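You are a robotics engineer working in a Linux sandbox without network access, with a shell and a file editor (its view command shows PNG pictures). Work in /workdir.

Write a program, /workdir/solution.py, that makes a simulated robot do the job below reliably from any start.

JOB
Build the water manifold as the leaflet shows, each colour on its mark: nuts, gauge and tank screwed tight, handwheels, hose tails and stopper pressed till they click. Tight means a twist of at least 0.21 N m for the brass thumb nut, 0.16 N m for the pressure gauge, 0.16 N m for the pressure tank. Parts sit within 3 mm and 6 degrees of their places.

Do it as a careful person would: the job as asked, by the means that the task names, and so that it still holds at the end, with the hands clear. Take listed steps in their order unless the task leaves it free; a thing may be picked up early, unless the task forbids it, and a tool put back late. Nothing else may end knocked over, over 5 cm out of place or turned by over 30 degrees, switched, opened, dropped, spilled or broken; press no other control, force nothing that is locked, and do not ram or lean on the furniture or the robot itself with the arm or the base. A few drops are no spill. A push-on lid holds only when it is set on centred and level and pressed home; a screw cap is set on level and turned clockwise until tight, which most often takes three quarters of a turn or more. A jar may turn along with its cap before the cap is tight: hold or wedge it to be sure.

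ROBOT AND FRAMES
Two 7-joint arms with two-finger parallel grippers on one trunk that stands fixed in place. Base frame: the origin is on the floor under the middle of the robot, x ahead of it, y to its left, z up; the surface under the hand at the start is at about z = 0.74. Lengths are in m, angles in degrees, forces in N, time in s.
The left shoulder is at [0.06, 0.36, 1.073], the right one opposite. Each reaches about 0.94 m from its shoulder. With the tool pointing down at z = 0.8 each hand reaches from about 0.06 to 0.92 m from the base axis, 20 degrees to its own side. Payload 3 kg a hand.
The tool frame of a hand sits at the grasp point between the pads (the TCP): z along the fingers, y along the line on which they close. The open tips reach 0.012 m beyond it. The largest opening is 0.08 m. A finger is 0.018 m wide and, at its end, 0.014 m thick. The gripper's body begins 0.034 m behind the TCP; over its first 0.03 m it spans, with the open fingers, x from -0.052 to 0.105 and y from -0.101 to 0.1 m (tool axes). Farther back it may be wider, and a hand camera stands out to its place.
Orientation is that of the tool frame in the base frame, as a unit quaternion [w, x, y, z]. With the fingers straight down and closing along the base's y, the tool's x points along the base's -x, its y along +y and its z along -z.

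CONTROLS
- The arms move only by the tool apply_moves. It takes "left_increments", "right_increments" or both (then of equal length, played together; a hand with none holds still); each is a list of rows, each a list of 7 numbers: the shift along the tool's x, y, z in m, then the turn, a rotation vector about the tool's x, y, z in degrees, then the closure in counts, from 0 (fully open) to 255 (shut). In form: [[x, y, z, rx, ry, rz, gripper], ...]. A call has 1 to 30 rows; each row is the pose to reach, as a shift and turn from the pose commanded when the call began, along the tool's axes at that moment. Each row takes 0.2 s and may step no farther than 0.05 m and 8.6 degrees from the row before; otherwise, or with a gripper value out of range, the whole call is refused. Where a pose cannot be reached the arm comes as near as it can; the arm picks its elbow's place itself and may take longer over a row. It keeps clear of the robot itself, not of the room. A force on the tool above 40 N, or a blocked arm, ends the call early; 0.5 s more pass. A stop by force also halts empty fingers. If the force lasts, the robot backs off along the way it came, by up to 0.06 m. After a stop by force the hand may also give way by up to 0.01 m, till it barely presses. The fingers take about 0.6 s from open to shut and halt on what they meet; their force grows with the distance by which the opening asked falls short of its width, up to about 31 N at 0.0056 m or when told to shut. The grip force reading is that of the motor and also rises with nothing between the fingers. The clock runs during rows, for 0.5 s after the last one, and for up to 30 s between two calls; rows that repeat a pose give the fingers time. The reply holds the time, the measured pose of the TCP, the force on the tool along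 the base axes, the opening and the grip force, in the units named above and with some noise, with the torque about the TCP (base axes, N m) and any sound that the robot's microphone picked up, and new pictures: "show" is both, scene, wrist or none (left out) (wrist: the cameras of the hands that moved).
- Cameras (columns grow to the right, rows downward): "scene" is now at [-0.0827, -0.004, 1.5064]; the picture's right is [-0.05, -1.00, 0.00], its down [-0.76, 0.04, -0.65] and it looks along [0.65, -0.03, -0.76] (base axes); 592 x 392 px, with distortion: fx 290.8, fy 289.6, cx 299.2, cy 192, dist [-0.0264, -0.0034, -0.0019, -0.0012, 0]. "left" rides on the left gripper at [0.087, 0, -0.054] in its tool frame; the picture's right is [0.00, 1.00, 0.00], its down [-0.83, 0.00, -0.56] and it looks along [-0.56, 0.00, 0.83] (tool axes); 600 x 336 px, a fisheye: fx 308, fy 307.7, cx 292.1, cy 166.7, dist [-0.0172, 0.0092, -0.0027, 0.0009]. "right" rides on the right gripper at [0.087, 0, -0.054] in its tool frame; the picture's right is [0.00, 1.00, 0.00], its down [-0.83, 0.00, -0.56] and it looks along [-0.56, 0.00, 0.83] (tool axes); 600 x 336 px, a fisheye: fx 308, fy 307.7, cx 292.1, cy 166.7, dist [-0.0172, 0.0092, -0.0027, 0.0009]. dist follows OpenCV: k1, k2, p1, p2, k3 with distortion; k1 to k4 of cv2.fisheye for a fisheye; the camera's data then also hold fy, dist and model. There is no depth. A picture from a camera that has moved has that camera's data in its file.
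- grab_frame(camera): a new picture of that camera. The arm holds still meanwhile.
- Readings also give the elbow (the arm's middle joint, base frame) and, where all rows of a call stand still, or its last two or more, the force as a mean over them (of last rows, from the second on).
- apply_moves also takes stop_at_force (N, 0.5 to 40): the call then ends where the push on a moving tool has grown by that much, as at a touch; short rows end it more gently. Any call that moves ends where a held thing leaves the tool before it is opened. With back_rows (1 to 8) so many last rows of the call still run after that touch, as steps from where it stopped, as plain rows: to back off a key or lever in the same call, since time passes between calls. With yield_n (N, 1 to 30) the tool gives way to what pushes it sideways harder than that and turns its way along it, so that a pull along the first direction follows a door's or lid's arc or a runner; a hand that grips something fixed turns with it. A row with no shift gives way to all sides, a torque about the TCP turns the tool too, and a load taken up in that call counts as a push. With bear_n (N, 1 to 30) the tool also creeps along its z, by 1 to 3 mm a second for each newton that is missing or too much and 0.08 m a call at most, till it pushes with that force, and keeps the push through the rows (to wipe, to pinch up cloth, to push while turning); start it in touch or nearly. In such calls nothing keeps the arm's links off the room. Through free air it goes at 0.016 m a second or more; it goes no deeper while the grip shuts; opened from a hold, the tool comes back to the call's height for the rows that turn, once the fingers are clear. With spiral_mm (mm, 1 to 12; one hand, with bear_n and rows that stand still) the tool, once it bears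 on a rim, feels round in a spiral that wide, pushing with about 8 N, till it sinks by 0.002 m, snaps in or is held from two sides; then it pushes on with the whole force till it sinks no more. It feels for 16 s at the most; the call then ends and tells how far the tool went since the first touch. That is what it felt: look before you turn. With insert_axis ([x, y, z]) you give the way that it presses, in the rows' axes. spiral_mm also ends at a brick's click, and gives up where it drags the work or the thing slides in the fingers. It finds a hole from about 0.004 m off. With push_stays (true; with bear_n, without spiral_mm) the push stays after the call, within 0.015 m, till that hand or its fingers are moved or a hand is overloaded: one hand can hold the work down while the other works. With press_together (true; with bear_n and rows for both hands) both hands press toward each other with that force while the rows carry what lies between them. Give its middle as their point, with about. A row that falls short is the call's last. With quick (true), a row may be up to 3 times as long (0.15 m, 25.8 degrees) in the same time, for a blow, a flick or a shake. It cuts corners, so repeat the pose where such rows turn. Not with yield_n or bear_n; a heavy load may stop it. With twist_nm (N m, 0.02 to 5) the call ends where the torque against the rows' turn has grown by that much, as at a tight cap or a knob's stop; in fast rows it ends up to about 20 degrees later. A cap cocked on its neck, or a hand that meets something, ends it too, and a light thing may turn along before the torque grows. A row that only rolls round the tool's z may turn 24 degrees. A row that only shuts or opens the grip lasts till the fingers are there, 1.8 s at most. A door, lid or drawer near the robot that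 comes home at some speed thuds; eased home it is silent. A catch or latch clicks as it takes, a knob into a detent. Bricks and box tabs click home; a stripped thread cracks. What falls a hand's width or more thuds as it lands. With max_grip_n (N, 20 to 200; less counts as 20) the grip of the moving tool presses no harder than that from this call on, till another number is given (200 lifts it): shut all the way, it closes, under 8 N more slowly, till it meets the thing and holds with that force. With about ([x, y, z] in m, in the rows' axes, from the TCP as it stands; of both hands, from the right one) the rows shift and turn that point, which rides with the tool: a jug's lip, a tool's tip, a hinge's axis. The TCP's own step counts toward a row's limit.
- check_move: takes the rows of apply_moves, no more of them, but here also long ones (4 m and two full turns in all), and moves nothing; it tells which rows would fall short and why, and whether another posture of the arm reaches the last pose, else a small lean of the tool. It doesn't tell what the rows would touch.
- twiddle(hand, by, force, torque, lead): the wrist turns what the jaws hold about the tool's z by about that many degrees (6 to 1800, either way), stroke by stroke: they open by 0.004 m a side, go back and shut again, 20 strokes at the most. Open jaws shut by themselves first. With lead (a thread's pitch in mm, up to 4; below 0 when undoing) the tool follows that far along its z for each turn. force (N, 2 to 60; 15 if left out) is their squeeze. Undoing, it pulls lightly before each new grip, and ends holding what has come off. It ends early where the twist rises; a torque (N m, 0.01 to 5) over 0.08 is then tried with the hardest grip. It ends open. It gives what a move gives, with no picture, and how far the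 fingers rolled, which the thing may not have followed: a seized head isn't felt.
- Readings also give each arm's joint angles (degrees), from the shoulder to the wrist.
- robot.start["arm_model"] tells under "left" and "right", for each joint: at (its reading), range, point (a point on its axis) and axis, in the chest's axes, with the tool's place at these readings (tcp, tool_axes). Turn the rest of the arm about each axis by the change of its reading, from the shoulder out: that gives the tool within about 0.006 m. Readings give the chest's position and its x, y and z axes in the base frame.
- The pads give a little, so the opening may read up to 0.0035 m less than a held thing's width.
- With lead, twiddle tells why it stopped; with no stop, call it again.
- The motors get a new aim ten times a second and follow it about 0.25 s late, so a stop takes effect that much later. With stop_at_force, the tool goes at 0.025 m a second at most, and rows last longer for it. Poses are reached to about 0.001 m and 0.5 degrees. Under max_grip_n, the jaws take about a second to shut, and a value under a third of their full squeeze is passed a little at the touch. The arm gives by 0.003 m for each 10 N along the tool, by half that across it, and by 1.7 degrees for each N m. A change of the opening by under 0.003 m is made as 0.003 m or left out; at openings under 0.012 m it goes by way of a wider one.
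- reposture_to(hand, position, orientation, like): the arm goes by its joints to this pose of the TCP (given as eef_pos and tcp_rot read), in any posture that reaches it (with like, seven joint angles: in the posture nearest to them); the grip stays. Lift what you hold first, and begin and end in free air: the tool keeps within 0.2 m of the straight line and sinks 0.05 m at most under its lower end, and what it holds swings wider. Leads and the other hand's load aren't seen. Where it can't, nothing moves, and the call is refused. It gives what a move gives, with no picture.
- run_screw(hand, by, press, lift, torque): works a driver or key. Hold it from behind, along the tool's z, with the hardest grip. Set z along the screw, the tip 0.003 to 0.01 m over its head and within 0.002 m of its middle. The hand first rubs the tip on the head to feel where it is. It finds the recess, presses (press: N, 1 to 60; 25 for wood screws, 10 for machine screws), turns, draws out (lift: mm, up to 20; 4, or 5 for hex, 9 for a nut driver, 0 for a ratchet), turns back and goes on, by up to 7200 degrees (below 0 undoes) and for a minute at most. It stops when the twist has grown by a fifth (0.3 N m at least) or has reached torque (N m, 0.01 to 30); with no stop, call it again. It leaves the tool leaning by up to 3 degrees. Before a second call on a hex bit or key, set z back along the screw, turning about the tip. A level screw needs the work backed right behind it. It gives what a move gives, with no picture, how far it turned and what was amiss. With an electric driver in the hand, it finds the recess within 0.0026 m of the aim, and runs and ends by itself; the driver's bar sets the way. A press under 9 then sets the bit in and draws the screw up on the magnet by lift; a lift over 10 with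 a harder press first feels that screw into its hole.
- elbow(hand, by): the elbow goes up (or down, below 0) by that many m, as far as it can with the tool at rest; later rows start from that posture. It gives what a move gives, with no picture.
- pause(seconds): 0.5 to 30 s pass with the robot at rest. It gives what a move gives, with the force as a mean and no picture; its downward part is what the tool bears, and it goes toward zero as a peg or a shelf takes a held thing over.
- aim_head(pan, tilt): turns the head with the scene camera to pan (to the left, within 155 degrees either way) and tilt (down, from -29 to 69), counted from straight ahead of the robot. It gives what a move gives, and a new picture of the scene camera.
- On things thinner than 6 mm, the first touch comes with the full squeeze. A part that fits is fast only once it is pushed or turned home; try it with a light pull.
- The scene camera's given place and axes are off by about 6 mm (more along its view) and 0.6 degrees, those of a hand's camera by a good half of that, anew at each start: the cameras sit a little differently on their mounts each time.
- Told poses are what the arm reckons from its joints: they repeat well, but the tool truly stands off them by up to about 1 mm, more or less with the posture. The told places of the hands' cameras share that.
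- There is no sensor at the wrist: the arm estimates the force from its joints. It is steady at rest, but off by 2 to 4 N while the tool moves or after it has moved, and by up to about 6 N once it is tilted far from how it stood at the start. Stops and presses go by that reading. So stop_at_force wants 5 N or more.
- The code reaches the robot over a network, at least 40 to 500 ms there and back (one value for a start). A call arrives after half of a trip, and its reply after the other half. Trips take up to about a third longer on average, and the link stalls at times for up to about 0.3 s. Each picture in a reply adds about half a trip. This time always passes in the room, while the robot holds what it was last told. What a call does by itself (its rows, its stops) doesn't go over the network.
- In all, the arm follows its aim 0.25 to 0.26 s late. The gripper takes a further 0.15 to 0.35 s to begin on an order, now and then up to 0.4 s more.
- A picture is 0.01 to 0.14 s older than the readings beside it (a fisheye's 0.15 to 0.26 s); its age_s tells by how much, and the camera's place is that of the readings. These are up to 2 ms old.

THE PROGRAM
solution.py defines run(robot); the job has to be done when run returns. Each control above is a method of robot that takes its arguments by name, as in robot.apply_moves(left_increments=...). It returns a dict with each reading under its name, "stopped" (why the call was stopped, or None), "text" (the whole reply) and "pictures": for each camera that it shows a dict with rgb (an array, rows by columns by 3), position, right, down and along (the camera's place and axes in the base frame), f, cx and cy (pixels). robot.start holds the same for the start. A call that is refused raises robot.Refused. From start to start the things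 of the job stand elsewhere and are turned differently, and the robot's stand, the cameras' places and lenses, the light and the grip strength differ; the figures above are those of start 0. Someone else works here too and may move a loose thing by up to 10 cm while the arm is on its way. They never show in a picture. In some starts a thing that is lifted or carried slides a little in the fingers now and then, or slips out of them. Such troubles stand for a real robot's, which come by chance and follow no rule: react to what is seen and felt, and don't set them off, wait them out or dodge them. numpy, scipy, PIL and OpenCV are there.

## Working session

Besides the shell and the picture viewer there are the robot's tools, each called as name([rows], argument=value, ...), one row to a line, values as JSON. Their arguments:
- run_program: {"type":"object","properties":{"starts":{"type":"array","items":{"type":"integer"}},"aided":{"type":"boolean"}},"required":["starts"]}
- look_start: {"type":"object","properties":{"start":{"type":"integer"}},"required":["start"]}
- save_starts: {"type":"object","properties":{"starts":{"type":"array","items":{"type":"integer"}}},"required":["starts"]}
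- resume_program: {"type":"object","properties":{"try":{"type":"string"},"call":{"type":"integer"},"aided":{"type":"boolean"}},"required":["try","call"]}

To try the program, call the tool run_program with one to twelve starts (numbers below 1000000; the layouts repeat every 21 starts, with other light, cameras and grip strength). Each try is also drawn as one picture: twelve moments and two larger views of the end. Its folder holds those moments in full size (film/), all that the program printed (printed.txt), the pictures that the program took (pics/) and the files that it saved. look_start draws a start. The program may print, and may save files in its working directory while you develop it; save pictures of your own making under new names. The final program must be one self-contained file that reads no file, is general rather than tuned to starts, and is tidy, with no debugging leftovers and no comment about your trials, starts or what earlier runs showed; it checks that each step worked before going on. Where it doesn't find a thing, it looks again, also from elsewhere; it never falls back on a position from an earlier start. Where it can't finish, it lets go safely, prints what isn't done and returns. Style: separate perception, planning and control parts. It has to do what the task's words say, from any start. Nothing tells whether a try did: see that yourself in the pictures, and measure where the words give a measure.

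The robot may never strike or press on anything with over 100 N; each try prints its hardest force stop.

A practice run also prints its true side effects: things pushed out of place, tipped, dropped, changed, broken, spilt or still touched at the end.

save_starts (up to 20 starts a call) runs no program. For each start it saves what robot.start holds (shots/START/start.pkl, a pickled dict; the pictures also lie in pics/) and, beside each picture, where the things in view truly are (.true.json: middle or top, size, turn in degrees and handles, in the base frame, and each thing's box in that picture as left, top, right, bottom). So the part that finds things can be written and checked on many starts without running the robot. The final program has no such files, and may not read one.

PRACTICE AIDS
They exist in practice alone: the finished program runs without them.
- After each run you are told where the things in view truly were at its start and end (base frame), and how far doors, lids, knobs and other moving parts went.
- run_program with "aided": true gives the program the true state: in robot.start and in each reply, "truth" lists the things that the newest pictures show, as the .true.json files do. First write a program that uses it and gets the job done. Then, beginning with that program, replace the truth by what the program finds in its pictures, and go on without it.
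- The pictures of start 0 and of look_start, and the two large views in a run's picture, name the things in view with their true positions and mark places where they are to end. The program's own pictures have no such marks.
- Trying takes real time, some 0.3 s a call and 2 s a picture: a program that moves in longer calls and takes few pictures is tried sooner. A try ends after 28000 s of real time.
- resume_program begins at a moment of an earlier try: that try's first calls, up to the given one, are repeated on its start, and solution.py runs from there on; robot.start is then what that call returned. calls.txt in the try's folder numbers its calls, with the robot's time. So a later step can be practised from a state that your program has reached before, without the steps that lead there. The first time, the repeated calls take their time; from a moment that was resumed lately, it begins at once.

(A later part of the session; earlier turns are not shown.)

run_program(starts=[6,8,5,9,17,0], aided=true)

```text
start 6: the program ran to its end; ended at 1314 s after 544 calls; force stops 0; side effects: none; picture: runs/017_start6/film.png
truly, at the start (base frame, m): manifold block middle [0.624, -0.086, 0.789], turned 83.0 degrees; valve cartridge middle [0.733, -0.466, 0.779], turned -117.0 degrees; valve cartridge middle [0.412, -0.513, 0.77], turned -180.0 degrees; valve cartridge middle [0.613, 0.36, 0.756], turned -121.0 degrees; valve cartridge middle [0.442, 0.251, 0.779], turned -164.0 degrees; keeper plate middle [0.475, -0.11, 0.759], turned -90.0 degrees; valve handwheel middle [0.467, -0.467, 0.756], turned -26.0 degrees; hose tail middle [0.584, -0.504, 0.759], turned 89.0 degrees; valve handwheel middle [0.514, -0.323, 0.756], turned -112.0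 degrees; hose tail middle [0.439, -0.289, 0.76], turned 35.0 degrees; valve handwheel middle [0.522, 0.187, 0.756], turned -113.0 degrees; hose tail middle [0.612, 0.142, 0.78], turned 16.0 degrees; valve handwheel middle [0.529, 0.27, 0.756], turned 132.0 degrees; blanking stopper middle [0.648, 0.233, 0.758], turned 146.0 degrees; brass thumb nut middle [0.726, 0.213, 0.757], turned 26.0 degrees; brass thumb nut middle [0.732, -0.538, 0.752], turned 69.0 degrees
truly, at the end (base frame, m): manifold block middle [0.622, -0.089, 0.789], turned 83.0 degrees; valve cartridge middle [0.64, -0.169, 0.805], turned -98.0 degrees; valve cartridge middle [0.647, -0.118, 0.805], turned -139.0 degrees; valve cartridge middle [0.653, -0.066, 0.805], turned 170.0 degrees; keeper plate middle [0.65, -0.091, 0.809], turned -97.0 degrees; valve handwheel middle [0.647, -0.118, 0.835], turned 10.0 degrees; hose tail middle [0.587, -0.111, 0.806], turned -172.0 degrees; valve handwheel middle [0.64, -0.169, 0.835], turned -96.0 degrees; hose tail middle [0.581, -0.162, 0.806], turned -140.0 degrees; valve handwheel middle [0.653, -0.066, 0.835], turned -130.0 degrees; hose tail middle [0.593, -0.059, 0.806], turned 0.0 degrees; valve handwheel middle [0.659, -0.014, 0.835], turned 118.0 degrees; blanking stopper middle [0.599, -0.007, 0.794], turned 127.0 degrees; brass thumb nut middle [0.634, -0.225, 0.82], turned 38.0 degrees; brass thumb nut middle [0.666, 0.041, 0.82], turned 153.0 degrees; pressure gauge middle [0.574, -0.218, 0.812], turned -94.0 degrees
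The manifold is built.

start 8: the program ran to its end; ended at 1472 s after 615 calls; force stops 0; side effects: none; picture: runs/017_start8/film.png
truly, at the start (base frame, m): manifold block middle [0.455, -0.01, 0.789], turned -90.0 degrees; valve cartridge middle [0.357, -0.372, 0.779], turned -179.0 degrees; valve cartridge middle [0.296, -0.319, 0.779], turned -128.0 degrees; valve cartridge middle [0.564, 0.369, 0.779], turned -73.0 degrees; valve cartridge middle [0.603, 0.316, 0.779], turned -46.0 degrees; keeper plate middle [0.325, -0.01, 0.759], turned -90.0 degrees; valve handwheel middle [0.395, -0.231, 0.756], turned 5.0 degrees; hose tail middle [0.376, -0.426, 0.759], turned -75.0 degrees; valve handwheel middle [0.609, -0.433, 0.753], turned -5.0 degrees; hose tail middle [0.458, -0.45, 0.75], turned -91.0 degrees; valve handwheel middle [0.419, 0.298, 0.756], turned 133.0 degrees; hose tail middle [0.337, 0.254, 0.759], turned 176.0 degrees; valve handwheel middle [0.351, 0.418, 0.753], turned 23.0 degrees; blanking stopper middle [0.305, 0.352, 0.758], turned 179.0 degrees; brass thumb nut middle [0.432, 0.376, 0.757], turned -1.0 degrees; brass thumb nut middle [0.533, -0.398, 0.757], turned 42.0 degrees
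truly, at the end (base frame, m): manifold block middle [0.452, -0.011, 0.789], turned -89.0 degrees; valve cartridge middle [0.423, 0.067, 0.805], turned -102.0 degrees; valve cartridge middle [0.424, 0.015, 0.805], turned -157.0 degrees; keeper plate middle [0.424, -0.011, 0.809], turned -89.0 degrees; valve handwheel middle [0.423, 0.067, 0.835], turned 55.0 degrees; hose tail middle [0.483, 0.068, 0.806], turned -179.0 degrees; valve handwheel middle [0.424, 0.015, 0.835], turned 153.0 degrees; hose tail middle [0.483, 0.016, 0.806], turned -36.0 degrees; valve handwheel middle [0.425, -0.038, 0.835], turned 103.0 degrees; hose tail middle [0.484, -0.036, 0.806], turned -45.0 degrees; valve handwheel middle [0.425, -0.089, 0.835], turned -138.0 degrees; blanking stopper middle [0.485, -0.088, 0.794], turned 80.0 degrees; brass thumb nut middle [0.422, 0.123, 0.82], turned -42.0 degrees; brass thumb nut middle [0.426, -0.145, 0.82], turned 71.0 degrees; pressure gauge middle [0.482, 0.124, 0.812], turned 62.0 degrees; pressure tank middle [0.486, -0.144, 0.843], turned -69.0 degrees
The manifold is built.

start 5: the program ran to its end; ended at 1251 s after 594 calls; force stops 10, the hardest at 40 N; side effects: none; picture: runs/017_start5/film.png
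truly, at the start (base frame, m): manifold block middle [0.515, 0.012, 0.789], turned -90.0 degrees; valve cartridge middle [0.315, -0.167, 0.77], turned -7.0 degrees; valve cartridge middle [0.635, -0.365, 0.779], turned -65.0 degrees; valve cartridge middle [0.649, 0.417, 0.779], turned 75.0 degrees; valve cartridge middle [0.377, 0.213, 0.779], turned -101.0 degrees; keeper plate middle [0.385, 0.012, 0.759], turned -90.0 degrees; valve handwheel middle [0.461, -0.416, 0.753], turned 71.0 degrees; hose tail middle [0.348, -0.332, 0.759], turned -5.0 degrees; valve handwheel middle [0.311, -0.262, 0.748], turned 87.0 degrees; hose tail middle [0.314, -0.385, 0.751], turned 129.0 degrees; valve handwheel middle [0.396, 0.404, 0.756], turned 123.0 degrees; hose tail middle [0.32, 0.085, 0.751], turned 116.0 degrees; valve handwheel middle [0.543, 0.422, 0.756], turned -1.0 degrees; blanking stopper middle [0.538, 0.293, 0.758], turned -137.0 degrees; brass thumb nut middle [0.553, 0.361, 0.757], turned 111.0 degrees; brass thumb nut middle [0.418, -0.347, 0.757], turned -3.0 degrees
truly, at the end (base frame, m): manifold block middle [0.516, 0.009, 0.789], turned -90.0 degrees; valve cartridge middle [0.488, 0.087, 0.805], turned -2.0 degrees; valve cartridge middle [0.488, 0.035, 0.805], turned -15.0 degrees; valve cartridge middle [0.487, -0.069, 0.805], turned 24.0 degrees; valve cartridge middle [0.488, -0.017, 0.805], turned -118.0 degrees; keeper plate middle [0.488, 0.008, 0.809], turned -91.0 degrees; valve handwheel middle [0.462, -0.418, 0.752], turned 72.0 degrees; hose tail middle [0.548, 0.087, 0.806], turned 168.0 degrees; valve handwheel middle [0.311, -0.262, 0.748], turned 87.0 degrees; hose tail middle [0.63, 0.069, 0.78], turned 129.0 degrees;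 valve handwheel middle [0.398, 0.403, 0.756], turned 123.0 degrees; hose tail middle [0.319, 0.085, 0.751], turned 113.0 degrees; valve handwheel middle [0.545, 0.42, 0.756], turned -1.0 degrees; blanking stopper middle [0.537, 0.294, 0.758], turned 170.0 degrees; brass thumb nut middle [0.488, 0.144, 0.82], turned 69.0 degrees; brass thumb nut middle [0.487, -0.124, 0.82], turned 6.0 degrees
Stopped: too many setbacks (dev).
Not done: blue hose tail at -78 mm along the block; blue hose tail at -26 mm along the block; red hose tail at +26 mm along the block; blanking stopper at +78 mm along the block; blue handwheel at -78 mm along the block; blue handwheel at -26 mm along the block; red handwheel at +26 mm along the block; red handwheel at +78 mm along the block; pressure gauge at -134 mm along the block; pressure tank at +134 mm along the block.

start 9: the program ran to its end; ended at 1778 s after 661 calls; force stops 0; side effects: none; picture: runs/017_start9/film.png
truly, at the start (base frame, m): manifold block middle [0.612, -0.177, 0.789], turned -89.0 degrees; valve cartridge middle [0.589, -0.501, 0.779], turned -106.0 degrees; valve cartridge middle [0.502, -0.592, 0.779], turned -138.0 degrees; valve cartridge middle [0.638, 0.098, 0.779], turned 106.0 degrees; valve cartridge middle [0.493, 0.145, 0.779], turned -176.0 degrees; keeper plate middle [0.482, -0.178, 0.759], turned -89.0 degrees; valve handwheel middle [0.445, -0.504, 0.756], turned -122.0 degrees; hose tail middle [0.465, -0.363, 0.759], turned -15.0 degrees; valve handwheel middle [0.754, -0.531, 0.756], turned 110.0 degrees; hose tail middle [0.644, -0.566, 0.759], turned -40.0 degrees; valve handwheel middle [0.74, 0.173, 0.756], turned -107.0 degrees; hose tail middle [0.573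, 0.062, 0.759], turned 148.0 degrees; valve handwheel middle [0.765, 0.232, 0.753], turned -157.0 degrees; blanking stopper middle [0.715, 0.288, 0.749], turned -128.0 degrees; brass thumb nut middle [0.544, 0.273, 0.748], turned -53.0 degrees; brass thumb nut middle [0.572, -0.592, 0.757], turned 168.0 degrees
truly, at the end (base frame, m): manifold block middle [0.612, -0.178, 0.789], turned -90.0 degrees; valve cartridge middle [0.584, -0.1, 0.805], turned -56.0 degrees; valve cartridge middle [0.584, -0.152, 0.805], turned -81.0 degrees; valve cartridge middle [0.585, -0.204, 0.805], turned 173.0 degrees; keeper plate middle [0.585, -0.178, 0.809], turned -90.0 degrees; valve handwheel middle [0.584, -0.152, 0.835], turned -56.0 degrees; hose tail middle [0.644, -0.152, 0.806], turned -163.0 degrees; valve handwheel middle [0.584, -0.1, 0.835], turned 148.0 degrees; hose tail middle [0.644, -0.1, 0.806], turned -139.0 degrees; valve handwheel middle [0.585, -0.204, 0.835], turned -157.0 degrees; hose tail middle [0.644, -0.204, 0.806], turned 145.0 degrees; valve handwheel middle [0.585, -0.257, 0.835], turned 152.0 degrees; blanking stopper middle [0.645, -0.256, 0.794], turned -20.0 degrees; brass thumb nut middle [0.583, -0.044, 0.82], turned -101.0 degrees; brass thumb nut middle [0.585, -0.312, 0.82], turned -170.0 degrees; pressure gauge middle [0.643, -0.044, 0.812], turned 8.0 degrees
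The manifold is built.

start 17: the program ran to its end; ended at 1187 s after 548 calls; force stops 0; side effects: none; picture: runs/017_start17/film.png
truly, at the start (base frame, m): manifold block middle [0.544, -0.023, 0.789], turned 93.0 degrees; valve cartridge middle [0.432, -0.286, 0.779], turned 164.0 degrees; valve cartridge middle [0.557, -0.444, 0.77], turned -164.0 degrees; valve cartridge middle [0.427, 0.389, 0.779], turned 35.0 degrees; valve cartridge middle [0.508, 0.464, 0.755], turned -179.0 degrees; keeper plate middle [0.425, -0.01, 0.759], turned -90.0 degrees; valve handwheel middle [0.447, -0.383, 0.756], turned -19.0 degrees; hose tail middle [0.481, -0.449, 0.751], turned -144.0 degrees; valve handwheel middle [0.361, -0.096, 0.751], turned 158.0 degrees; hose tail middle [0.381, -0.311, 0.759], turned -102.0 degrees; valve handwheel middle [0.445, 0.262, 0.756], turned 55.0 degrees; hose tail middle [0.495, 0.367, 0.759], turned 108.0 degrees; valve handwheel middle [0.596, 0.369, 0.756], turned 120.0 degrees; blanking stopper middle [0.375, 0.139, 0.755], turned 143.0 degrees; brass thumb nut middle [0.541, 0.275, 0.757], turned -57.0 degrees; brass thumb nut middle [0.678, -0.387, 0.757], turned -179.0 degrees
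truly, at the end (base frame, m): manifold block middle [0.541, -0.024, 0.789], turned 92.0 degrees; valve cartridge middle [0.573, -0.101, 0.805], turned 172.0 degrees; valve cartridge middle [0.571, -0.049, 0.805], turned -130.0 degrees; valve cartridge middle [0.569, 0.004, 0.805], turned -10.0 degrees; keeper plate middle [0.569, -0.022, 0.809], turned -88.0 degrees; valve handwheel middle [0.573, -0.101, 0.835], turned 36.0 degrees; hose tail middle [0.51, -0.051, 0.806], turned -133.0 degrees; valve handwheel middle [0.571, -0.049, 0.835], turned 51.0 degrees; hose tail middle [0.513, -0.103, 0.806], turned -174.0 degrees; valve handwheel middle [0.569, 0.004, 0.835], turned 10.0 degrees; hose tail middle [0.508, 0.001, 0.806], turned 148.0 degrees; valve handwheel middle [0.566, 0.055, 0.835], turned 95.0 degrees; blanking stopper middle [0.506, 0.053, 0.794], turned 156.0 degrees; brass thumb nut middle [0.563, 0.111, 0.82], turned -101.0 degrees; brass thumb nut middle [0.575, -0.157, 0.82], turned -151.0 degrees; pressure gauge middle [0.515, -0.159, 0.812], turned -154.0 degrees
The manifold is built.

start 0: the program ran to its end; ended at 1130 s after 542 calls; force stops 0; side effects: none; picture: runs/017_start0/film.png
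truly, at the start (base frame, m): manifold block middle [0.555, -0.01, 0.789], turned -90.0 degrees; valve cartridge middle [0.598, -0.28, 0.779], turned 15.0 degrees; valve cartridge middle [0.409, -0.304, 0.779], turned -122.0 degrees; valve cartridge middle [0.642, 0.422, 0.77], turned 54.0 degrees; valve cartridge middle [0.627, 0.323, 0.779], turned -98.0 degrees; keeper plate middle [0.425, -0.01, 0.759], turned -90.0 degrees; valve handwheel middle [0.369, -0.058, 0.754], turned -102.0 degrees; hose tail middle [0.669, -0.388, 0.759], turned 22.0 degrees; valve handwheel middle [0.448, -0.411, 0.756], turned 99.0 degrees; hose tail middle [0.535, -0.399, 0.759], turned -41.0 degrees; valve handwheel middle [0.464, 0.31, 0.756], turned 65.0 degrees; hose tail middle [0.58, 0.343, 0.76], turned -170.0 degrees; valve handwheel middle [0.383, 0.368, 0.756], turned -165.0 degrees; blanking stopper middle [0.528, 0.436, 0.749], turned -6.0 degrees; brass thumb nut middle [0.715, 0.392, 0.75], turned 178.0 degrees; brass thumb nut middle [0.621, -0.377, 0.757], turned -169.0 degrees
truly, at the end (base frame, m): manifold block middle [0.551, -0.011, 0.789], turned -90.0 degrees; valve cartridge middle [0.523, 0.067, 0.805], turned 53.0 degrees; valve cartridge middle [0.523, 0.015, 0.805], turned -99.0 degrees; keeper plate middle [0.523, -0.01, 0.809], turned -90.0 degrees; valve handwheel middle [0.523, 0.015, 0.835], turned 143.0 degrees; hose tail middle [0.583, 0.015, 0.806], turned -165.0 degrees; valve handwheel middle [0.523, 0.067, 0.835], turned 161.0 degrees; hose tail middle [0.583, 0.067, 0.806], turned 179.0 degrees; valve handwheel middle [0.523, -0.037, 0.835], turned 37.0 degrees; hose tail middle [0.582, -0.037, 0.806], turned -174.0 degrees; valve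 handwheel middle [0.522, -0.088, 0.835], turned 156.0 degrees; blanking stopper middle [0.582, -0.089, 0.794], turned 102.0 degrees; brass thumb nut middle [0.521, -0.144, 0.82], turned 112.0 degrees; brass thumb nut middle [0.524, 0.124, 0.82], turned -140.0 degrees; pressure gauge middle [0.584, 0.123, 0.812], turned 122.0 degrees; pressure tank middle [0.581, -0.145, 0.843], turned -55.0 degrees
The manifold is built.
```

View /workdir/runs/017_start6/film.png

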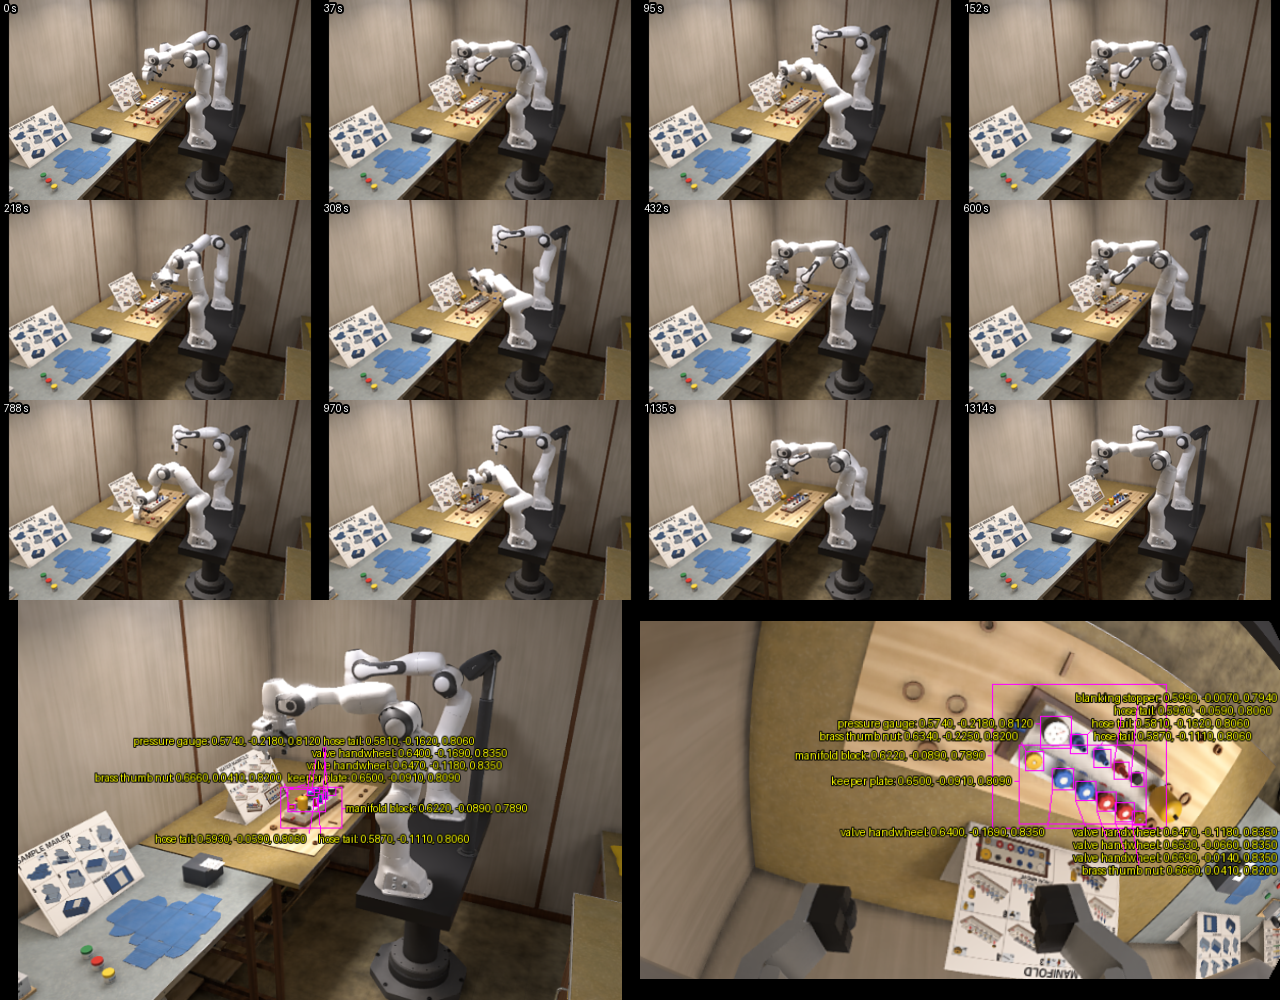

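```bash
cd /workdir; cat /tmp/det.txt | cut -c1-300; grep -n "=====.*tail" runs/017_start5/log.txt | head -2; sed -n '/=====.*blue hose tail/,$p' runs/017_start5/log.txt | cut -c1-230 | head -90
```

```text
== 016_start2 24s missing []
    ok  doubt red cartridge d=[1.2 0.3 0.2] tilt 0/0 yaw -99/47 pl 1.00 [0.63 0.55 0.58] 
== 016_start8 27s missing []
    BAD doubt red handwheel d=[181.3  18.3  20.7] tilt 108/0 yaw 21/133 pl 0.56 [0.46 0.39 0.71] [('hand', 169, 129, 132), ('hand', 175, -150, 136), ('hand', 180, -151, 23), ('hand', 108, 21, 223), ('hand', 172, -126, 143)]
== 016_start9 35s missing []
== 016_start11 20s missing []
== 016_start12 32s missing []
== 016_start14 26s missing []
120: 219   521 ===== blue hose tail at -78 mm along the block real 1272
 219   521 ===== blue hose tail at -78 mm along the block real 1272
 219   521 aim R blue hose tail t90 y-95 (0.349 -0.335 0.767) spin 85 tilt 40 open 36 cost 46
 221   528 confirm blue hose tail ag 0.99 share 0.99 shift [ 0.22  0.05 -0.01]
 221   528 pick R blue hose tail t90 y-95 (0.349 -0.335 0.767) spin 85 tilt 40 open 36 cost 46
 226   538 aim R  (0.430 0.000 0.950) spin -90 tilt 65 open 30 cost 9
 231   550 load blue hose tail firm 0.53 slid 0.53 ag 0.59 n 62 was [-31.25   0.   -16.12] [ 0.77 -0.    0.64] is [-32.09   0.58 -17.  ] [ 0.76 -0.    0.65]
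 236   559 aim L  (0.548 0.087 0.830) spin -92 tilt 0 open 26 cost 1
 240   568 load blue hose tail firm 0.65 slid 0.43 ag 0.74 n 35 was [ 0.67 -0.   54.11] [-0. -0. -1.] is [ 3.47  3.26 51.62] [-0.14 -0.01 -0.99]
 240   568 block ag 0.94 n 67 [ 1.07 -0.53  0.03] -0.05
 241   570 load blue hose tail firm 0.46 slid 0.34 ag 0.72 n 34 was [ 3.47  3.26 51.62] [-0.14 -0.01 -0.99] is [ 3.59  3.42 51.6 ] [-0.14 -0.01 -0.99]
 241   570 block ag 0.98 n 62 [-0.25  0.02 -0.08] -0.03
 242   571 height 4.3 entered -22.7 off [-0.33  0.24]
 243   573 height -1.0 entered -22.7 off [-0.44 -0.06]
 244   575 height -1.0 entered -22.7 off [-0.34  0.04]
 246   592    > apply_moves {'bear_n': 12, 'spiral_mm': 4} stopped in row 2 (left hand): it sank and bears again, or is held from two sides; the commanded pose is now the measured one ['the left tool went since the first touch: [-
 247   593 height -10.6 entered -22.7 off [-0.57  4.77]
 248   594 load blue hose tail firm 0.43 slid 0.37 ag 0.73 n 37 was [ 3.59  3.42 51.6 ] [-0.14 -0.01 -0.99] is [ 2.74  3.79 50.95] [-0.13 -0.01 -0.99]
 248   594 block ag 0.98 n 63 [ 0.22  0.07 -0.2 ] 0.02
 249   596 load blue hose tail firm 0.42 slid 0.31 ag 0.78 n 35 was [ 2.74  3.79 50.95] [-0.13 -0.01 -0.99] is [ 2.44  3.85 50.82] [-0.12 -0.01 -0.99]
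 249   596 block ag 0.98 n 61 [ 0.11 -0.04  0.23] 0.03
 250   597 height 4.3 entered -22.7 off [0.51 0.03]
 251   599 height -1.3 entered -22.7 off [0.3  0.04]
 252   600 height -1.3 entered -22.7 off [0.4  0.03]
 254   611    > apply_moves {'bear_n': 12, 'spiral_mm': 4} stopped in row 2 (left hand): it sank and bears again, or is held from two sides; the commanded pose is now the measured one ['the left tool went since the first touch: [-
 255   612 height -11.9 entered -22.7 off [-0.37  2.58]
 256   613    > apply_moves {} stopped in row 5 (left hand): the held thing left the tool; the commanded pose is now the measured one []
 256   613 SETBACK the blue hose tail slipped out of the hand
 261   620 block ag 0.93 n 295 [-0.22  0.57  0.3 ] 0.1
 261   620 scene: pressure tank [ 635 -152  774] t92 y-72 | red hose tail [321  85 751] t79 y-18 | pressure gauge [653 269 774] t0 y61 | blue hose tail [ 314 -386  751] t98 y-135 | red handwheel [397 404 757] t0 y76 | blue handwhe
 267   633 block ag 0.61 n 38 [-0.68 -1.52 -0.09] -0.22
 267   633 scene: pressure tank [ 635 -152  774] t92 y-72 | red hose tail [321  85 751] t79 y-18 | pressure gauge [653 269 774] t0 y61 | red handwheel [397 404 757] t0 y76 | blue handwheel [ 312 -262  747] t0 y-33 | red handwheel 
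 275   649 block 0.46
 313   698 survey agreement 0.77 [0.52 0.01 0.8 ] -90.2639358021279
 313   698 board 0.55
 313   698 leaflet 0.77
 313   698 scene: pressure tank [ 636 -153  773] t91 y-73 | pressure gauge [654 268 774] t0 y87 | red hose tail [320  84 751] t79 y-18 | blue hose tail [ 314 -386  751] t98 y-135 | red handwheel [398 402 757] t0 y119 | red handwhe
 319   727 block ag 0.69 n 45 [-0.39 -1.45 -0.1 ] -0.18
 319   727 scene: pressure tank [ 636 -153  773] t91 y-73 | pressure gauge [654 268 774] t0 y87 | red hose tail [320  84 751] t79 y-18 | red handwheel [398 402 757] t0 y119 | red handwheel [544 420 757] t0 y140 | blue handwheel [ 
 327   744 block 0.47
 365   794 survey agreement 0.81 [0.52 0.01 0.8 ] -90.19161963583232
 365   794 board 0.58
 365   794 leaflet 0.76
 365   794 scene: pressure tank [ 636 -153  774] t94 y-72 | red hose tail [320  84 752] t81 y-20 | pressure gauge [654 268 775] t0 y46 | blue hose tail [ 314 -386  750] t98 y-135 | blue handwheel [ 311 -263  747] t0 y-45 | red han
 371   832 block ag 0.68 n 43 [-0.5  -1.38 -0.07] -0.2
 371   832 scene: pressure tank [ 636 -153  774] t94 y-72 | red hose tail [320  84 752] t81 y-20 | pressure gauge [654 268 775] t0 y46 | blue handwheel [ 311 -263  747] t0 y-45 | red handwheel [544 419 757] t0 y133 | red handwheel
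 379   847 block 0.45
 417   899 survey agreement 0.79 [0.52 0.01 0.8 ] -90.26396629122135
 417   899 board 0.56
 417   899 leaflet 0.77
 417   899 scene: pressure tank [ 637 -153  773] t91 y-73 | pressure gauge [655 268 774] t0 y52 | red hose tail [320  84 751] t79 y-19 | blue hose tail [ 314 -386  752] t97 y-134 | blue handwheel [ 311 -263  748] t0 y-45 | red han
 423   938 block ag 0.63 n 39 [ 0.08 -1.35 -0.06] -0.17
 423   938 scene: pressure tank [ 637 -153  773] t91 y-73 | pressure gauge [655 268 774] t0 y52 | red hose tail [320  84 751] t79 y-19 | blue handwheel [ 311 -263  748] t0 y-45 | red handwheel [544 420 757] t0 y130 | red handwheel
 423   938 aim R blue hose tail t99 y-137 (0.328 -0.373 0.765) spin 43 tilt 11 open 28 cost 45
 425   943 confirm blue hose tail ag 0.86 share 0.98 shift [-0.27  0.2  -0.02]
 425   943 pick R blue hose tail t99 y-135 (0.327 -0.372 0.764) spin 45 tilt 11 open 28 cost 45
 434   956 aim R  (0.431 0.000 0.950) spin -90 tilt 55 open 22 cost 0
 441   969 load blue hose tail firm 0.51 slid 0.46 ag 0.78 n 101 was [-12.71   0.     3.08] [ 0.94 -0.    0.34] is [-12.55   0.06   5.29] [0.95 0.01 0.32]
 447   978 SETBACK the fingers missed the blue hose tail
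 454   990 block ag 0.82 n 212 [-0.17  1.38  0.15] 0.2
 454   990 scene: pressure tank [ 637 -153  773] t91 y-73 | pressure gauge [655 268 774] t0 y52 | red hose tail [320  84 751] t79 y-19 | blue handwheel [ 311 -263  748] t0 y-45 | red handwheel [544 420 757] t0 y130 | red handwheel
 454   990 aim R  (0.431 0.000 0.950) spin -74 tilt 60 open 22 cost 2
 461  1006 load blue hose tail firm 0.40 slid 0.42 ag 0.77 n 96 was [-12.55   0.06   5.29] [0.95 0.01 0.32] is [-12.86  -0.24   6.  ] [0.95 0.01 0.33]
 466  1014 SETBACK the fingers missed the blue hose tail
 473  1027 block ag 0.82 n 214 [-1.03  0.16  0.04] 0.03
 473  1027 scene: pressure tank [ 637 -153  773] t91 y-73 | pressure gauge [655 268 774] t0 y52 | red hose tail [320  84 751] t79 y-19 | blue handwheel [ 311 -263  748] t0 y-45 | red handwheel [544 420 757] t0 y130 | red handwheel
 473  1027 aim R  (0.431 0.000 0.950) spin -105 tilt 60 open 22 cost 2
 479  1042 load blue hose tail firm 0.40 slid 0.39 ag 0.83 n 105 was [-12.86  -0.24   6.  ] [0.95 0.01 0.33] is [-12.21   0.62   5.76] [0.94 0.   0.35]
 484  1052 aim L  (0.547 0.087 0.829) spin -136 tilt 0 open 26 cost 1
 488  1061    > apply_moves {} stopped in row 18 (left hand): the force on the tool passed its limit at 40 N (the readings are from after the stop); the commanded pose is  ['heard: snap']
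 488  1061 SETBACK the arm did not get to its pose
 495  1072 block ag 0.85 n 302 [ 0.78 -0.32  0.18] -0.09
 495  1072 scene: pressure tank [ 637 -153  773] t91 y-73 | pressure gauge [655 268 774] t0 y52 | red hose tail [320  84 751] t79 y-19 | blue handwheel [ 311 -263  748] t0 y-45 | red handwheel [544 420 757] t0 y130 | red handwheel
 495  1072 aim L  (0.549 0.087 0.829) spin -46 tilt 0 open 26 cost 2
 499  1082    > apply_moves {} stopped in row 14 (left hand): the force on the tool passed its limit at 40 N (the readings are from after the stop); the commanded pose is  []
 499  1082 SETBACK the arm did not get to its pose
 506  1093 block ag 0.82 n 305 [0.23 0.01 0.05] 0.04
 506  1093 scene: pressure tank [ 637 -153  773] t91 y-73 | pressure gauge [655 268 774] t0 y52 | red hose tail [320  84 751] t79 y-19 | blue handwheel [ 311 -263  748] t0 y-45 | red handwheel [544 420 757] t0 y130 | red handwheel
 506  1093 aim L  (0.549 0.086 0.829) spin -61 tilt 0 open 26 cost 2
 510  1102    > apply_moves {} stopped in row 14 (left hand): the force on the tool passed its limit at 40 N (the readings are from after the stop); the commanded pose is  []
 510  1102 SETBACK the arm did not get to its pose
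 517  1112 block ag 0.83 n 311 [-0.03 -0.1  -0.39] 0.0
 517  1112 scene: pressure tank [ 637 -153  773] t91 y-73 | pressure gauge [655 268 774] t0 y52 | red hose tail [320  84 751] t79 y-19 | blue handwheel [ 311 -263  748] t0 y-45 | red handwheel [544 420 757] t0 y130 | red handwheel
 517  1112 aim L  (0.549 0.087 0.828) spin -31 tilt 0 open 26 cost 2
 521  1120    > apply_moves {} stopped in row 14 (left hand): the force on the tool passed its limit at 40 N (the readings are from after the stop); the commanded pose is  []
 521  1120 SETBACK the arm did not get to its pose
 528  1132 block ag 0.83 n 305 [ 0.11 -0.05  0.05] 0.01
 528  1132 scene: pressure tank [ 637 -153  773] t91 y-73 | pressure gauge [655 268 774] t0 y52 | red hose tail [320  84 751] t79 y-19 | blue handwheel [ 311 -263  748] t0 y-45 | red handwheel [544 420 757] t0 y130 | red handwheel
 528  1132 aim L  (0.549 0.086 0.828) spin -76 tilt 0 open 26 cost 2
 532  1140    > apply_moves {} stopped in row 14 (left hand): the force on the tool passed its limit at 40 N (the readings are from after the stop); the commanded pose is  []
 532  1140 SETBACK the arm did not get to its pose
```

```bash
cd /workdir; cat dev/show_load.py; cat dev/rv.py | head -60; sed -n '/^22[0-9] \|^23[0-9] \|^24[0-9] \|^25[0-7] /p' runs/017_start5/calls.log | cut -c1-330 | sed 's/q \[[^]]*\]//; s/elb \[[^]]*\]//' | sed -n 3,40p
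```

```text
exec(open('/workdir/dev/rv.py').read().split("if __name__")[0])
VERBOSE[0]=True
def pane(r,prev=None):
    v=r['view']; s=[s for s,l in r['loads'].items() if l][0]; load=r['loads'][s]
    views=[v] if v.side==s else [prev['view'],v]
    new=see_load(load,views); b=Body(load.kind,views[0].tool@new.pose)
    px=v.project(b.skin); c=((px.min(0)+px.max(0))/2).astype(int); size=int(np.clip(np.ptp(px,axis=0).max()+24,70,330)); scale=max(1,round(430/size))
    x0=int(np.clip(c[0]-size//2,0,600-size)); y0=int(np.clip(c[1]-size//2,0,336-size))
    im=draw(v,[],215/v.white.mean(),scale)
    for u,w in (v.project(outline(b,v.pose.p,spacing=0.0015)[0])+0.5)*scale-0.5: cv2.circle(im,(int(round(u)),int(round(w))),1,(0,255,0),-1)
    o=cv2.resize(im[y0*scale:(y0+size)*scale,x0*scale:(x0+size)*scale],(430,430))
    cv2.putText(o,'%d'%r['call'],(5,15),0,0.5,(255,255,255),1)
    return o
if __name__=='__main__':
    ims=[]
    for arg in sys.argv[1:]:
        run,cs=arg.split(':'); R=records(run)
        ims+=[pane(r,R[i-1]) for i,r in enumerate(R) if r['call'] in map(int,cs.split(',')) and 'view' in r and held(r)]
    sheet(ims,'/workdir/v/a.png',3)
exec(open('/workdir/dev/lib.py').read())
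exec(open('/workdir/dev/debug.py').read().replace("def say(*a):","def _say(*a):").replace("def keep(","def _keep("))
def records(run):
    R=[]
    with open(glob.glob(f'/workdir/runs/{run}*/views.pkl')[0] if '_' not in run else f'/workdir/runs/{run}/views.pkl','rb') as f:
        while True:
            try: R.append(loads(f))
            except EOFError: break
    return R
def held(r): return [Body(l.kind,r['tools'][s]@l.pose) for s,l in r.get('loads',{}).items() if l]
def full(r,view=None,scale=1,extra=()):
    v=view or r['view']; S=r['scene']
    im=draw(v,[Body(MARKS,S.block)]+[S.installed(s) for s in S.filled]+S.loose+held(r)+list(extra),215/v.white.mean(),scale)
    cv2.putText(im,'%d %s'%(r['call'],r['where']),(5,15),0,0.5,(255,255,255),1); return im
if __name__=='__main__':
    R=records(sys.argv[1]); want=[int(a) for a in sys.argv[2:]]
    if not want: print([(r['call'],r['where']) for r in R])
    else: sheet([full(r,v) for r in R if r['call'] in want for v in r.get('views',[r.get('view')])],'/workdir/v/a.png',2 if len(want)<5 else 3)
224 534.7 1295 r apply_moves 9 {'stop_at_force': 9} [0.3498, -0.3364, 0.7684] spin 84.6 tilt 40.2 gap 0.0378 F [-1.5, -0.5, 3.4] T [0.0, -0.28, 0.09]    []
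225 536.1 1297 r apply_moves 2 {'max_grip_n': 200} [0.3499, -0.3366, 0.7681] spin 84.9 tilt 40.2 gap 0.0198 F [-1.5, -0.4, 3.2] T [0.23, -0.25, 0.18]    []
226 537.5 1300 r apply_moves 4 {} [0.3498, -0.3365, 0.7985] spin 84.9 tilt 40.2 gap 0.0198 F [-1.1, -2.5, 1.0] T [0.0, -0.34, -0.01]    []
228 544.8 1314 r apply_moves 30 {} [0.4313, -0.0008, 0.9501] spin -89.5 tilt 65.0 gap 0.0198 F [1.7, 1.6, -3.5] T [0.31, 0.16, -0.18]    []
229 545.8 1318 r apply_moves 2 {} [0.4312, -0.0011, 0.9502] spin -90.1 tilt 65.0 gap 0.0198 F [1.6, 2.1, -3.1] T [0.16, 0.21, -0.07]    []
231 549.9 1326 l apply_moves 16 {} [0.43, 0.0859, 0.9819] spin -0.3 tilt 65.1 gap 0.0258 F [0.2, -0.3, 1.5] T [0.46, 0.1, -0.18]    []
232 551.3 1329 l apply_moves 2 {} [0.4314, 0.0636, 0.9699] spin -0.3 tilt 65.1 gap 0.0258 F [0.8, -0.4, 0.2] T [0.11, 0.1, -0.15]    []
233 554.1 1334 l apply_moves 11 {'stop_at_force': 9} [0.4306, 0.0176, 0.9492] spin -0.4 tilt 65.6 gap 0.0258 F [1.0, 0.8, 0.6] T [0.01, -0.02, -0.33]    []
234 555.2 1335 l apply_moves 2 {} [0.4319, 0.0186, 0.9492] spin -0.3 tilt 65.6 gap 0.0258 F [-0.7, 0.0, 0.2] T [0.01, -0.18, -0.22]    []
235 556.6 1338 l apply_moves 2 {'max_grip_n': 200} [0.4319, 0.0179, 0.9494] spin -0.7 tilt 65.2 gap 0.0108 F [-0.7, -2.3, 3.3] T [0.29, -0.13, -0.24]    []
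236 558.8 1343 r apply_moves 6 {} [0.4306, -0.0642, 0.9793] spin -89.9 tilt 65.0 gap 0.0306 F [1.2, 3.8, -1.7] T [0.14, 0.25, -0.2]    []
238 563.3 1351 r apply_moves 18 {} [0.5382, -0.4002, 1.2236] spin 19.8 tilt 0.1 gap 0.0306 F [0.0, 1.5, -1.4] T [-0.3, -0.07, -0.09]    []
240 568.4 1364 l apply_moves 21 {} [0.5467, 0.0852, 0.8675] spin -92.4 tilt 0.5 gap 0.0108 F [-0.6, -0.9, 0.6] T [0.3, 0.05, -0.2]    []
241 570.1 1369 l apply_moves 4 {} [0.5487, 0.0911, 0.8585] spin -92.5 tilt 8.0 gap 0.0108 F [-0.5, -1.5, -0.5] T [0.16, 0.01, -0.28]    []
242 571.4 1372 l apply_moves 2 {} [0.5482, 0.0911, 0.855] spin -92.6 tilt 8.4 gap 0.0108 F [0.5, -0.9, -0.3] T [0.07, 0.08, -0.28]    []
243 573.2 1376 l apply_moves 17 {'stop_at_force': 7} [0.5481, 0.0908, 0.8497] spin -92.6 tilt 8.4 gap 0.0108 F [0.8, -1.0, 0.4] T [-0.01, 0.04, -0.31]   stopped in row 6 (left hand): the force on the tool changed by as much as was asked; the commanded pose no
244 574.7 1383 l apply_moves 14 {'stop_at_force': 13} [0.5482, 0.0909, 0.8497] spin -92.6 tilt 8.4 gap 0.0108 F [2.1, -0.6, -0.2] T [-0.06, 0.15, -0.3]   stopped in row 5 (left hand): the force on the tool changed by as much as was asked; the commanded pose n
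245 576.0 1389 l apply_moves 3 {} [0.5483, 0.0909, 0.8497] spin -92.6 tilt 8.4 gap 0.0108 F [1.9, -0.6, -0.4] T [-0.05, 0.14, -0.31]    []
246 591.9 1468 l apply_moves 2 {'bear_n': 12, 'spiral_mm': 4} [0.5475, 0.0956, 0.84] spin -90.7 tilt 8.4 gap 0.0105 F [1.2, -1.3, 2.5] T [0.02, 0.18, -0.29]   stopped in row 2 (left hand): it sank and bears again, or is held from two sides; the commanded pos
247 592.7 1473 l apply_moves 5 {'stop_at_force': 0.5} [0.5475, 0.0956, 0.84] spin -90.7 tilt 8.4 gap 0.0105 F [1.4, -1.2, 1.3] T [0.03, 0.2, -0.32]   stopped in row 1 (left hand): the force on the tool changed by as much as was asked; the commanded pose now 
248 594.4 1480 l apply_moves 5 {} [0.5473, 0.0955, 0.8627] spin -90.7 tilt 8.5 gap 0.0105 F [0.5, -0.8, -0.7] T [-0.12, 0.21, -0.33]    []
249 596.0 1485 l apply_moves 3 {} [0.5481, 0.0913, 0.8575] spin -90.7 tilt 7.4 gap 0.0105 F [1.1, -0.1, 0.7] T [-0.12, 0.34, -0.24]    []
250 597.3 1488 l apply_moves 2 {} [0.5488, 0.0911, 0.8542] spin -90.7 tilt 7.4 gap 0.0105 F [0.6, -1.2, -0.5] T [-0.01, 0.18, -0.27]    []
251 599.0 1495 l apply_moves 17 {'stop_at_force': 7} [0.5486, 0.0911, 0.8486] spin -90.7 tilt 7.4 gap 0.0105 F [0.6, -1.5, 0.3] T [0.25, 0.13, -0.23]   stopped in row 5 (left hand): the force on the tool changed by as much as was asked; the commanded pose no
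252 600.5 1502 l apply_moves 14 {'stop_at_force': 13} [0.5487, 0.0911, 0.8486] spin -90.7 tilt 7.4 gap 0.0105 F [0.7, -1.1, -0.8] T [0.13, 0.16, -0.24]   stopped in row 4 (left hand): the force on the tool changed by as much as was asked; the commanded pose 
253 601.8 1510 l apply_moves 3 {} [0.5487, 0.0912, 0.8485] spin -90.7 tilt 7.4 gap 0.0105 F [0.5, -1.1, -0.8] T [0.14, 0.15, -0.24]    []
254 610.6 1565 l apply_moves 2 {'bear_n': 12, 'spiral_mm': 4} [0.5481, 0.0938, 0.838] spin -90.2 tilt 7.7 gap 0.0105 F [2.0, -2.1, -1.0] T [0.15, 0.18, -0.35]   stopped in row 2 (left hand): it sank and bears again, or is held from two sides; the commanded p
255 611.5 1569 l apply_moves 5 {'stop_at_force': 0.5} [0.548, 0.0937, 0.838] spin -90.1 tilt 7.5 gap 0.0105 F [2.1, -1.8, -0.3] T [0.08, 0.25, -0.37]   stopped in row 1 (left hand): the force on the tool changed by as much as was asked; the commanded pose now 
256 612.8 1575 l apply_moves 5 {} [0.5481, 0.0948, 0.8617] spin -90.1 tilt 7.7 gap 0.0 F [1.1, -1.8, -0.3] T [0.26, 0.25, -0.58]   stopped in row 5 (left hand): the held thing left the tool; the commanded pose is now the measured one []
257 614.3 1577 l apply_moves 4 {} [0.5484, 0.1013, 0.9109] spin -90.1 tilt 7.7 gap 0.0 F [1.1, -0.6, -1.4] T [0.01, 0.19, -0.38]    []
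```

```bash
cd /workdir; export OMP_NUM_THREADS=1; python3 dev/show_load.py 017_start5:231,240,241,245,248,249 | cut -c1-250
```

```text
load blue hose tail firm 0.53 slid 0.53 ag 0.59 n 62 was [-31.25   0.   -16.12] [ 0.77 -0.    0.64] is [-32.09   0.58 -17.  ] [ 0.76 -0.    0.65]
load blue hose tail firm 0.65 slid 0.43 ag 0.74 n 35 was [ 0.67 -0.   54.11] [-0. -0. -1.] is [ 3.47  3.26 51.62] [-0.14 -0.01 -0.99]
load blue hose tail firm 0.46 slid 0.34 ag 0.72 n 34 was [ 3.47  3.26 51.62] [-0.14 -0.01 -0.99] is [ 3.59  3.42 51.6 ] [-0.14 -0.01 -0.99]
load blue hose tail firm 0.53 slid 0.31 ag 0.82 n 36 was [ 3.59  3.42 51.6 ] [-0.14 -0.01 -0.99] is [ 0.67  3.27 50.69] [-0.02  0.   -1.  ]
load blue hose tail firm 0.43 slid 0.37 ag 0.73 n 37 was [ 3.59  3.42 51.6 ] [-0.14 -0.01 -0.99] is [ 2.74  3.79 50.95] [-0.13 -0.01 -0.99]
load blue hose tail firm 0.42 slid 0.31 ag 0.78 n 35 was [ 2.74  3.79 50.95] [-0.13 -0.01 -0.99] is [ 2.44  3.85 50.82] [-0.12 -0.01 -0.99]
```

View /workdir/v/a.png

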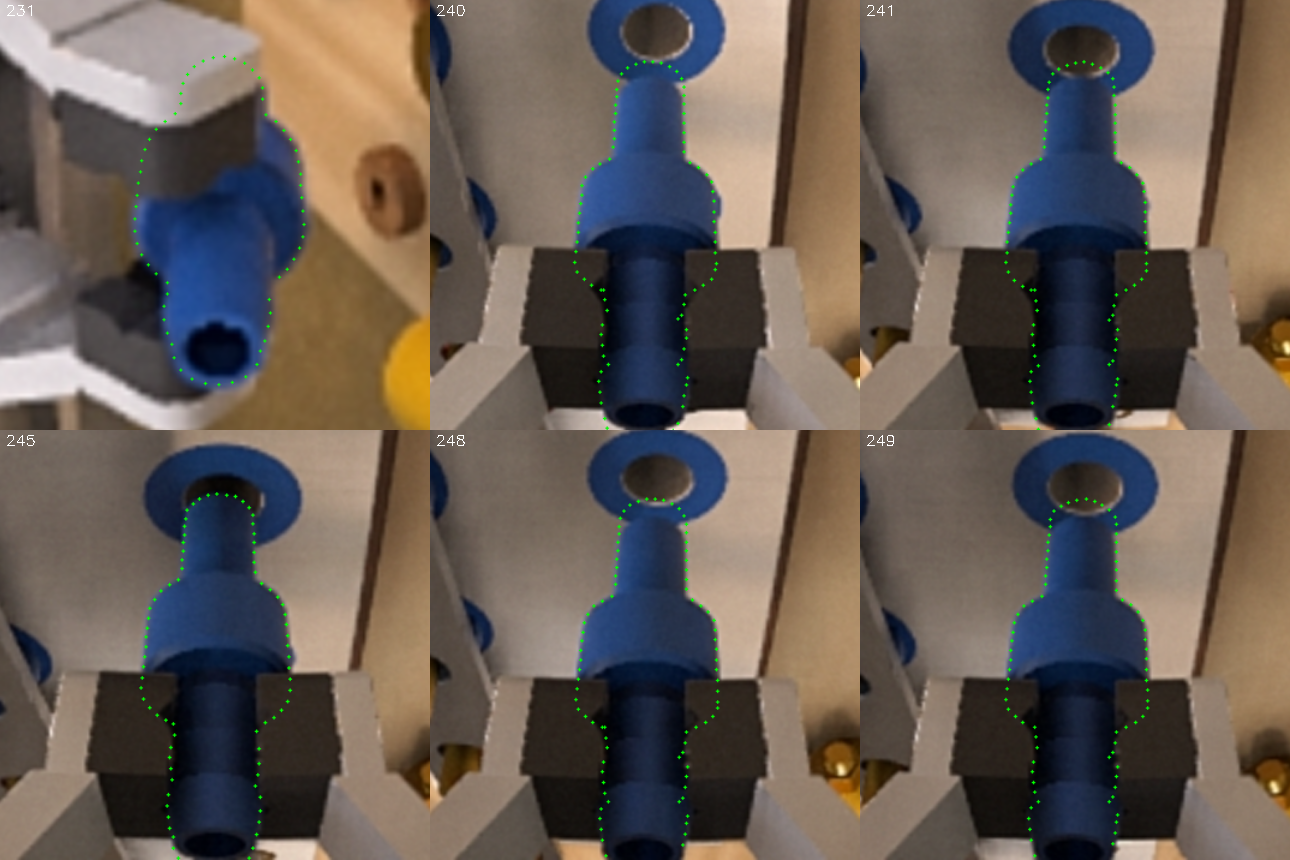

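```bash
cd /workdir; grep -H "fingers \(left\|right\)\|survey agreement" runs/017_*/log.txt | cut -c1-150 | head -24; grep "load " runs/017_start5/log.txt | cut -c1-200 | head -20
```

```text
runs/017_start0/log.txt:  46    57 fingers left [ 1.93  0.31 -0.34]
runs/017_start0/log.txt:  46    57 fingers right [ 0.1  -0.26  0.13]
runs/017_start0/log.txt:  46    57 survey agreement 0.96 [ 0.56 -0.01  0.8 ] -89.83854645903052
runs/017_start17/log.txt:  46    59 fingers left [ 1.19  1.39 -0.39]
runs/017_start17/log.txt:  46    59 fingers right [0.36 0.31 0.07]
runs/017_start17/log.txt:  46    59 survey agreement 0.97 [ 0.54 -0.02  0.8 ] 93.2633822139617
runs/017_start5/log.txt:  46    61 fingers left [-1.81 -1.83 -0.3 ]
runs/017_start5/log.txt:  46    61 fingers right [-1.33  0.48  0.52]
runs/017_start5/log.txt:  46    61 survey agreement 0.96 [0.52 0.01 0.8 ] -90.31562608232758
runs/017_start5/log.txt: 313   698 survey agreement 0.77 [0.52 0.01 0.8 ] -90.2639358021279
runs/017_start5/log.txt: 365   794 survey agreement 0.81 [0.52 0.01 0.8 ] -90.19161963583232
runs/017_start5/log.txt: 417   899 survey agreement 0.79 [0.52 0.01 0.8 ] -90.26396629122135
runs/017_start6/log.txt:  46    69 fingers left [ 1.25 -0.49 -0.71]
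runs/017_start6/log.txt:  46    69 fingers right [ 0.98 -0.71  0.49]
runs/017_start6/log.txt:  46    69 survey agreement 0.92 [ 0.62 -0.09  0.8 ] 83.06125350220697
runs/017_start8/log.txt:  46    67 fingers left [ 2.06 -0.91 -1.23]
runs/017_start8/log.txt:  46    67 fingers right [-0.7  -0.19  0.57]
runs/017_start8/log.txt:  46    67 survey agreement 0.97 [ 0.46 -0.01  0.8 ] -89.76479486022613
runs/017_start9/log.txt:  45    82 fingers left [ 0.06 -0.74 -1.  ]
runs/017_start9/log.txt:  45    82 fingers right [-1.32  0.2   0.58]
runs/017_start9/log.txt:  45    82 survey agreement 0.93 [ 0.61 -0.18  0.8 ] -89.50345994895407
  57   104 load blue cartridge firm 0.31 slid 0.34 ag 0.79 n 49 was [-0.09  0.   45.03] [ 0.  0. -1.] is [-0.35 -1.3  44.85] [-0. -0. -1.]
  71   128 load blue cartridge firm 0.45 slid 0.45 ag 0.63 n 40 was [ 0.04  0.   45.49] [ 0.  0. -1.] is [-0.03 -0.81 45.1 ] [-0.  0. -1.]
  87   158 load red cartridge firm 0.45 slid 0.45 ag 0.66 n 42 was [-0.35  0.   44.86] [ 0.  0. -1.] is [-0.77  2.26 44.26] [ 0.  0. -1.]
 101   183 load red cartridge firm 0.39 slid 0.43 ag 0.70 n 44 was [ 0.44  0.   45.26] [-0. -0. -1.] is [-0.94  2.05 44.3 ] [ 0.  0. -1.]
 115   206 load keeper plate firm 0.82 slid 0.56 ag 0.51 n 31 was [-0.3  -0.73  9.87] [ 0.    0.12 -0.99] is [3.75 2.08 6.76] [-0.03  0.17 -0.98]
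 116   208 load keeper plate firm 0.51 slid 0.60 ag 0.56 n 34 was [3.75 2.08 6.76] [-0.03  0.17 -0.98] is [3.63 2.01 7.16] [-0.04  0.17 -0.98]
 135   247 load thumb nut firm 0.45 slid 0.40 ag 0.86 n 37 was [ 0.36  0.   14.57] [-0.  0. -1.] is [ 0.13  0.42 14.2 ] [-0.02 -0.   -1.  ]
 185   378 load thumb nut firm 0.44 slid 0.33 ag 0.88 n 38 was [ 0.09  0.   15.33] [ 0. -0. -1.] is [-0.17 -0.92 15.18] [-0.02  0.   -1.  ]
 231   550 load blue hose tail firm 0.53 slid 0.53 ag 0.59 n 62 was [-31.25   0.   -16.12] [ 0.77 -0.    0.64] is [-32.09   0.58 -17.  ] [ 0.76 -0.    0.65]
 240   568 load blue hose tail firm 0.65 slid 0.43 ag 0.74 n 35 was [ 0.67 -0.   54.11] [-0. -0. -1.] is [ 3.47  3.26 51.62] [-0.14 -0.01 -0.99]
 241   570 load blue hose tail firm 0.46 slid 0.34 ag 0.72 n 34 was [ 3.47  3.26 51.62] [-0.14 -0.01 -0.99] is [ 3.59  3.42 51.6 ] [-0.14 -0.01 -0.99]
 248   594 load blue hose tail firm 0.43 slid 0.37 ag 0.73 n 37 was [ 3.59  3.42 51.6 ] [-0.14 -0.01 -0.99] is [ 2.74  3.79 50.95] [-0.13 -0.01 -0.99]
 249   596 load blue hose tail firm 0.42 slid 0.31 ag 0.78 n 35 was [ 2.74  3.79 50.95] [-0.13 -0.01 -0.99] is [ 2.44  3.85 50.82] [-0.12 -0.01 -0.99]
 441   969 load blue hose tail firm 0.51 slid 0.46 ag 0.78 n 101 was [-12.71   0.     3.08] [ 0.94 -0.    0.34] is [-12.55   0.06   5.29] [0.95 0.01 0.32]
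 461  1006 load blue hose tail firm 0.40 slid 0.42 ag 0.77 n 96 was [-12.55   0.06   5.29] [0.95 0.01 0.32] is [-12.86  -0.24   6.  ] [0.95 0.01 0.33]
 479  1042 load blue hose tail firm 0.40 slid 0.39 ag 0.83 n 105 was [-12.86  -0.24   6.  ] [0.95 0.01 0.33] is [-12.21   0.62   5.76] [0.94 0.   0.35]
 589  1241 load blue hose tail firm 0.16 slid 0.10 ag 1.00 n 40 was [ 0.78  0.   52.11] [-0. -0. -1.] is [ 1.31 -0.02 51.46] [-0.02  0.   -1.  ]
```

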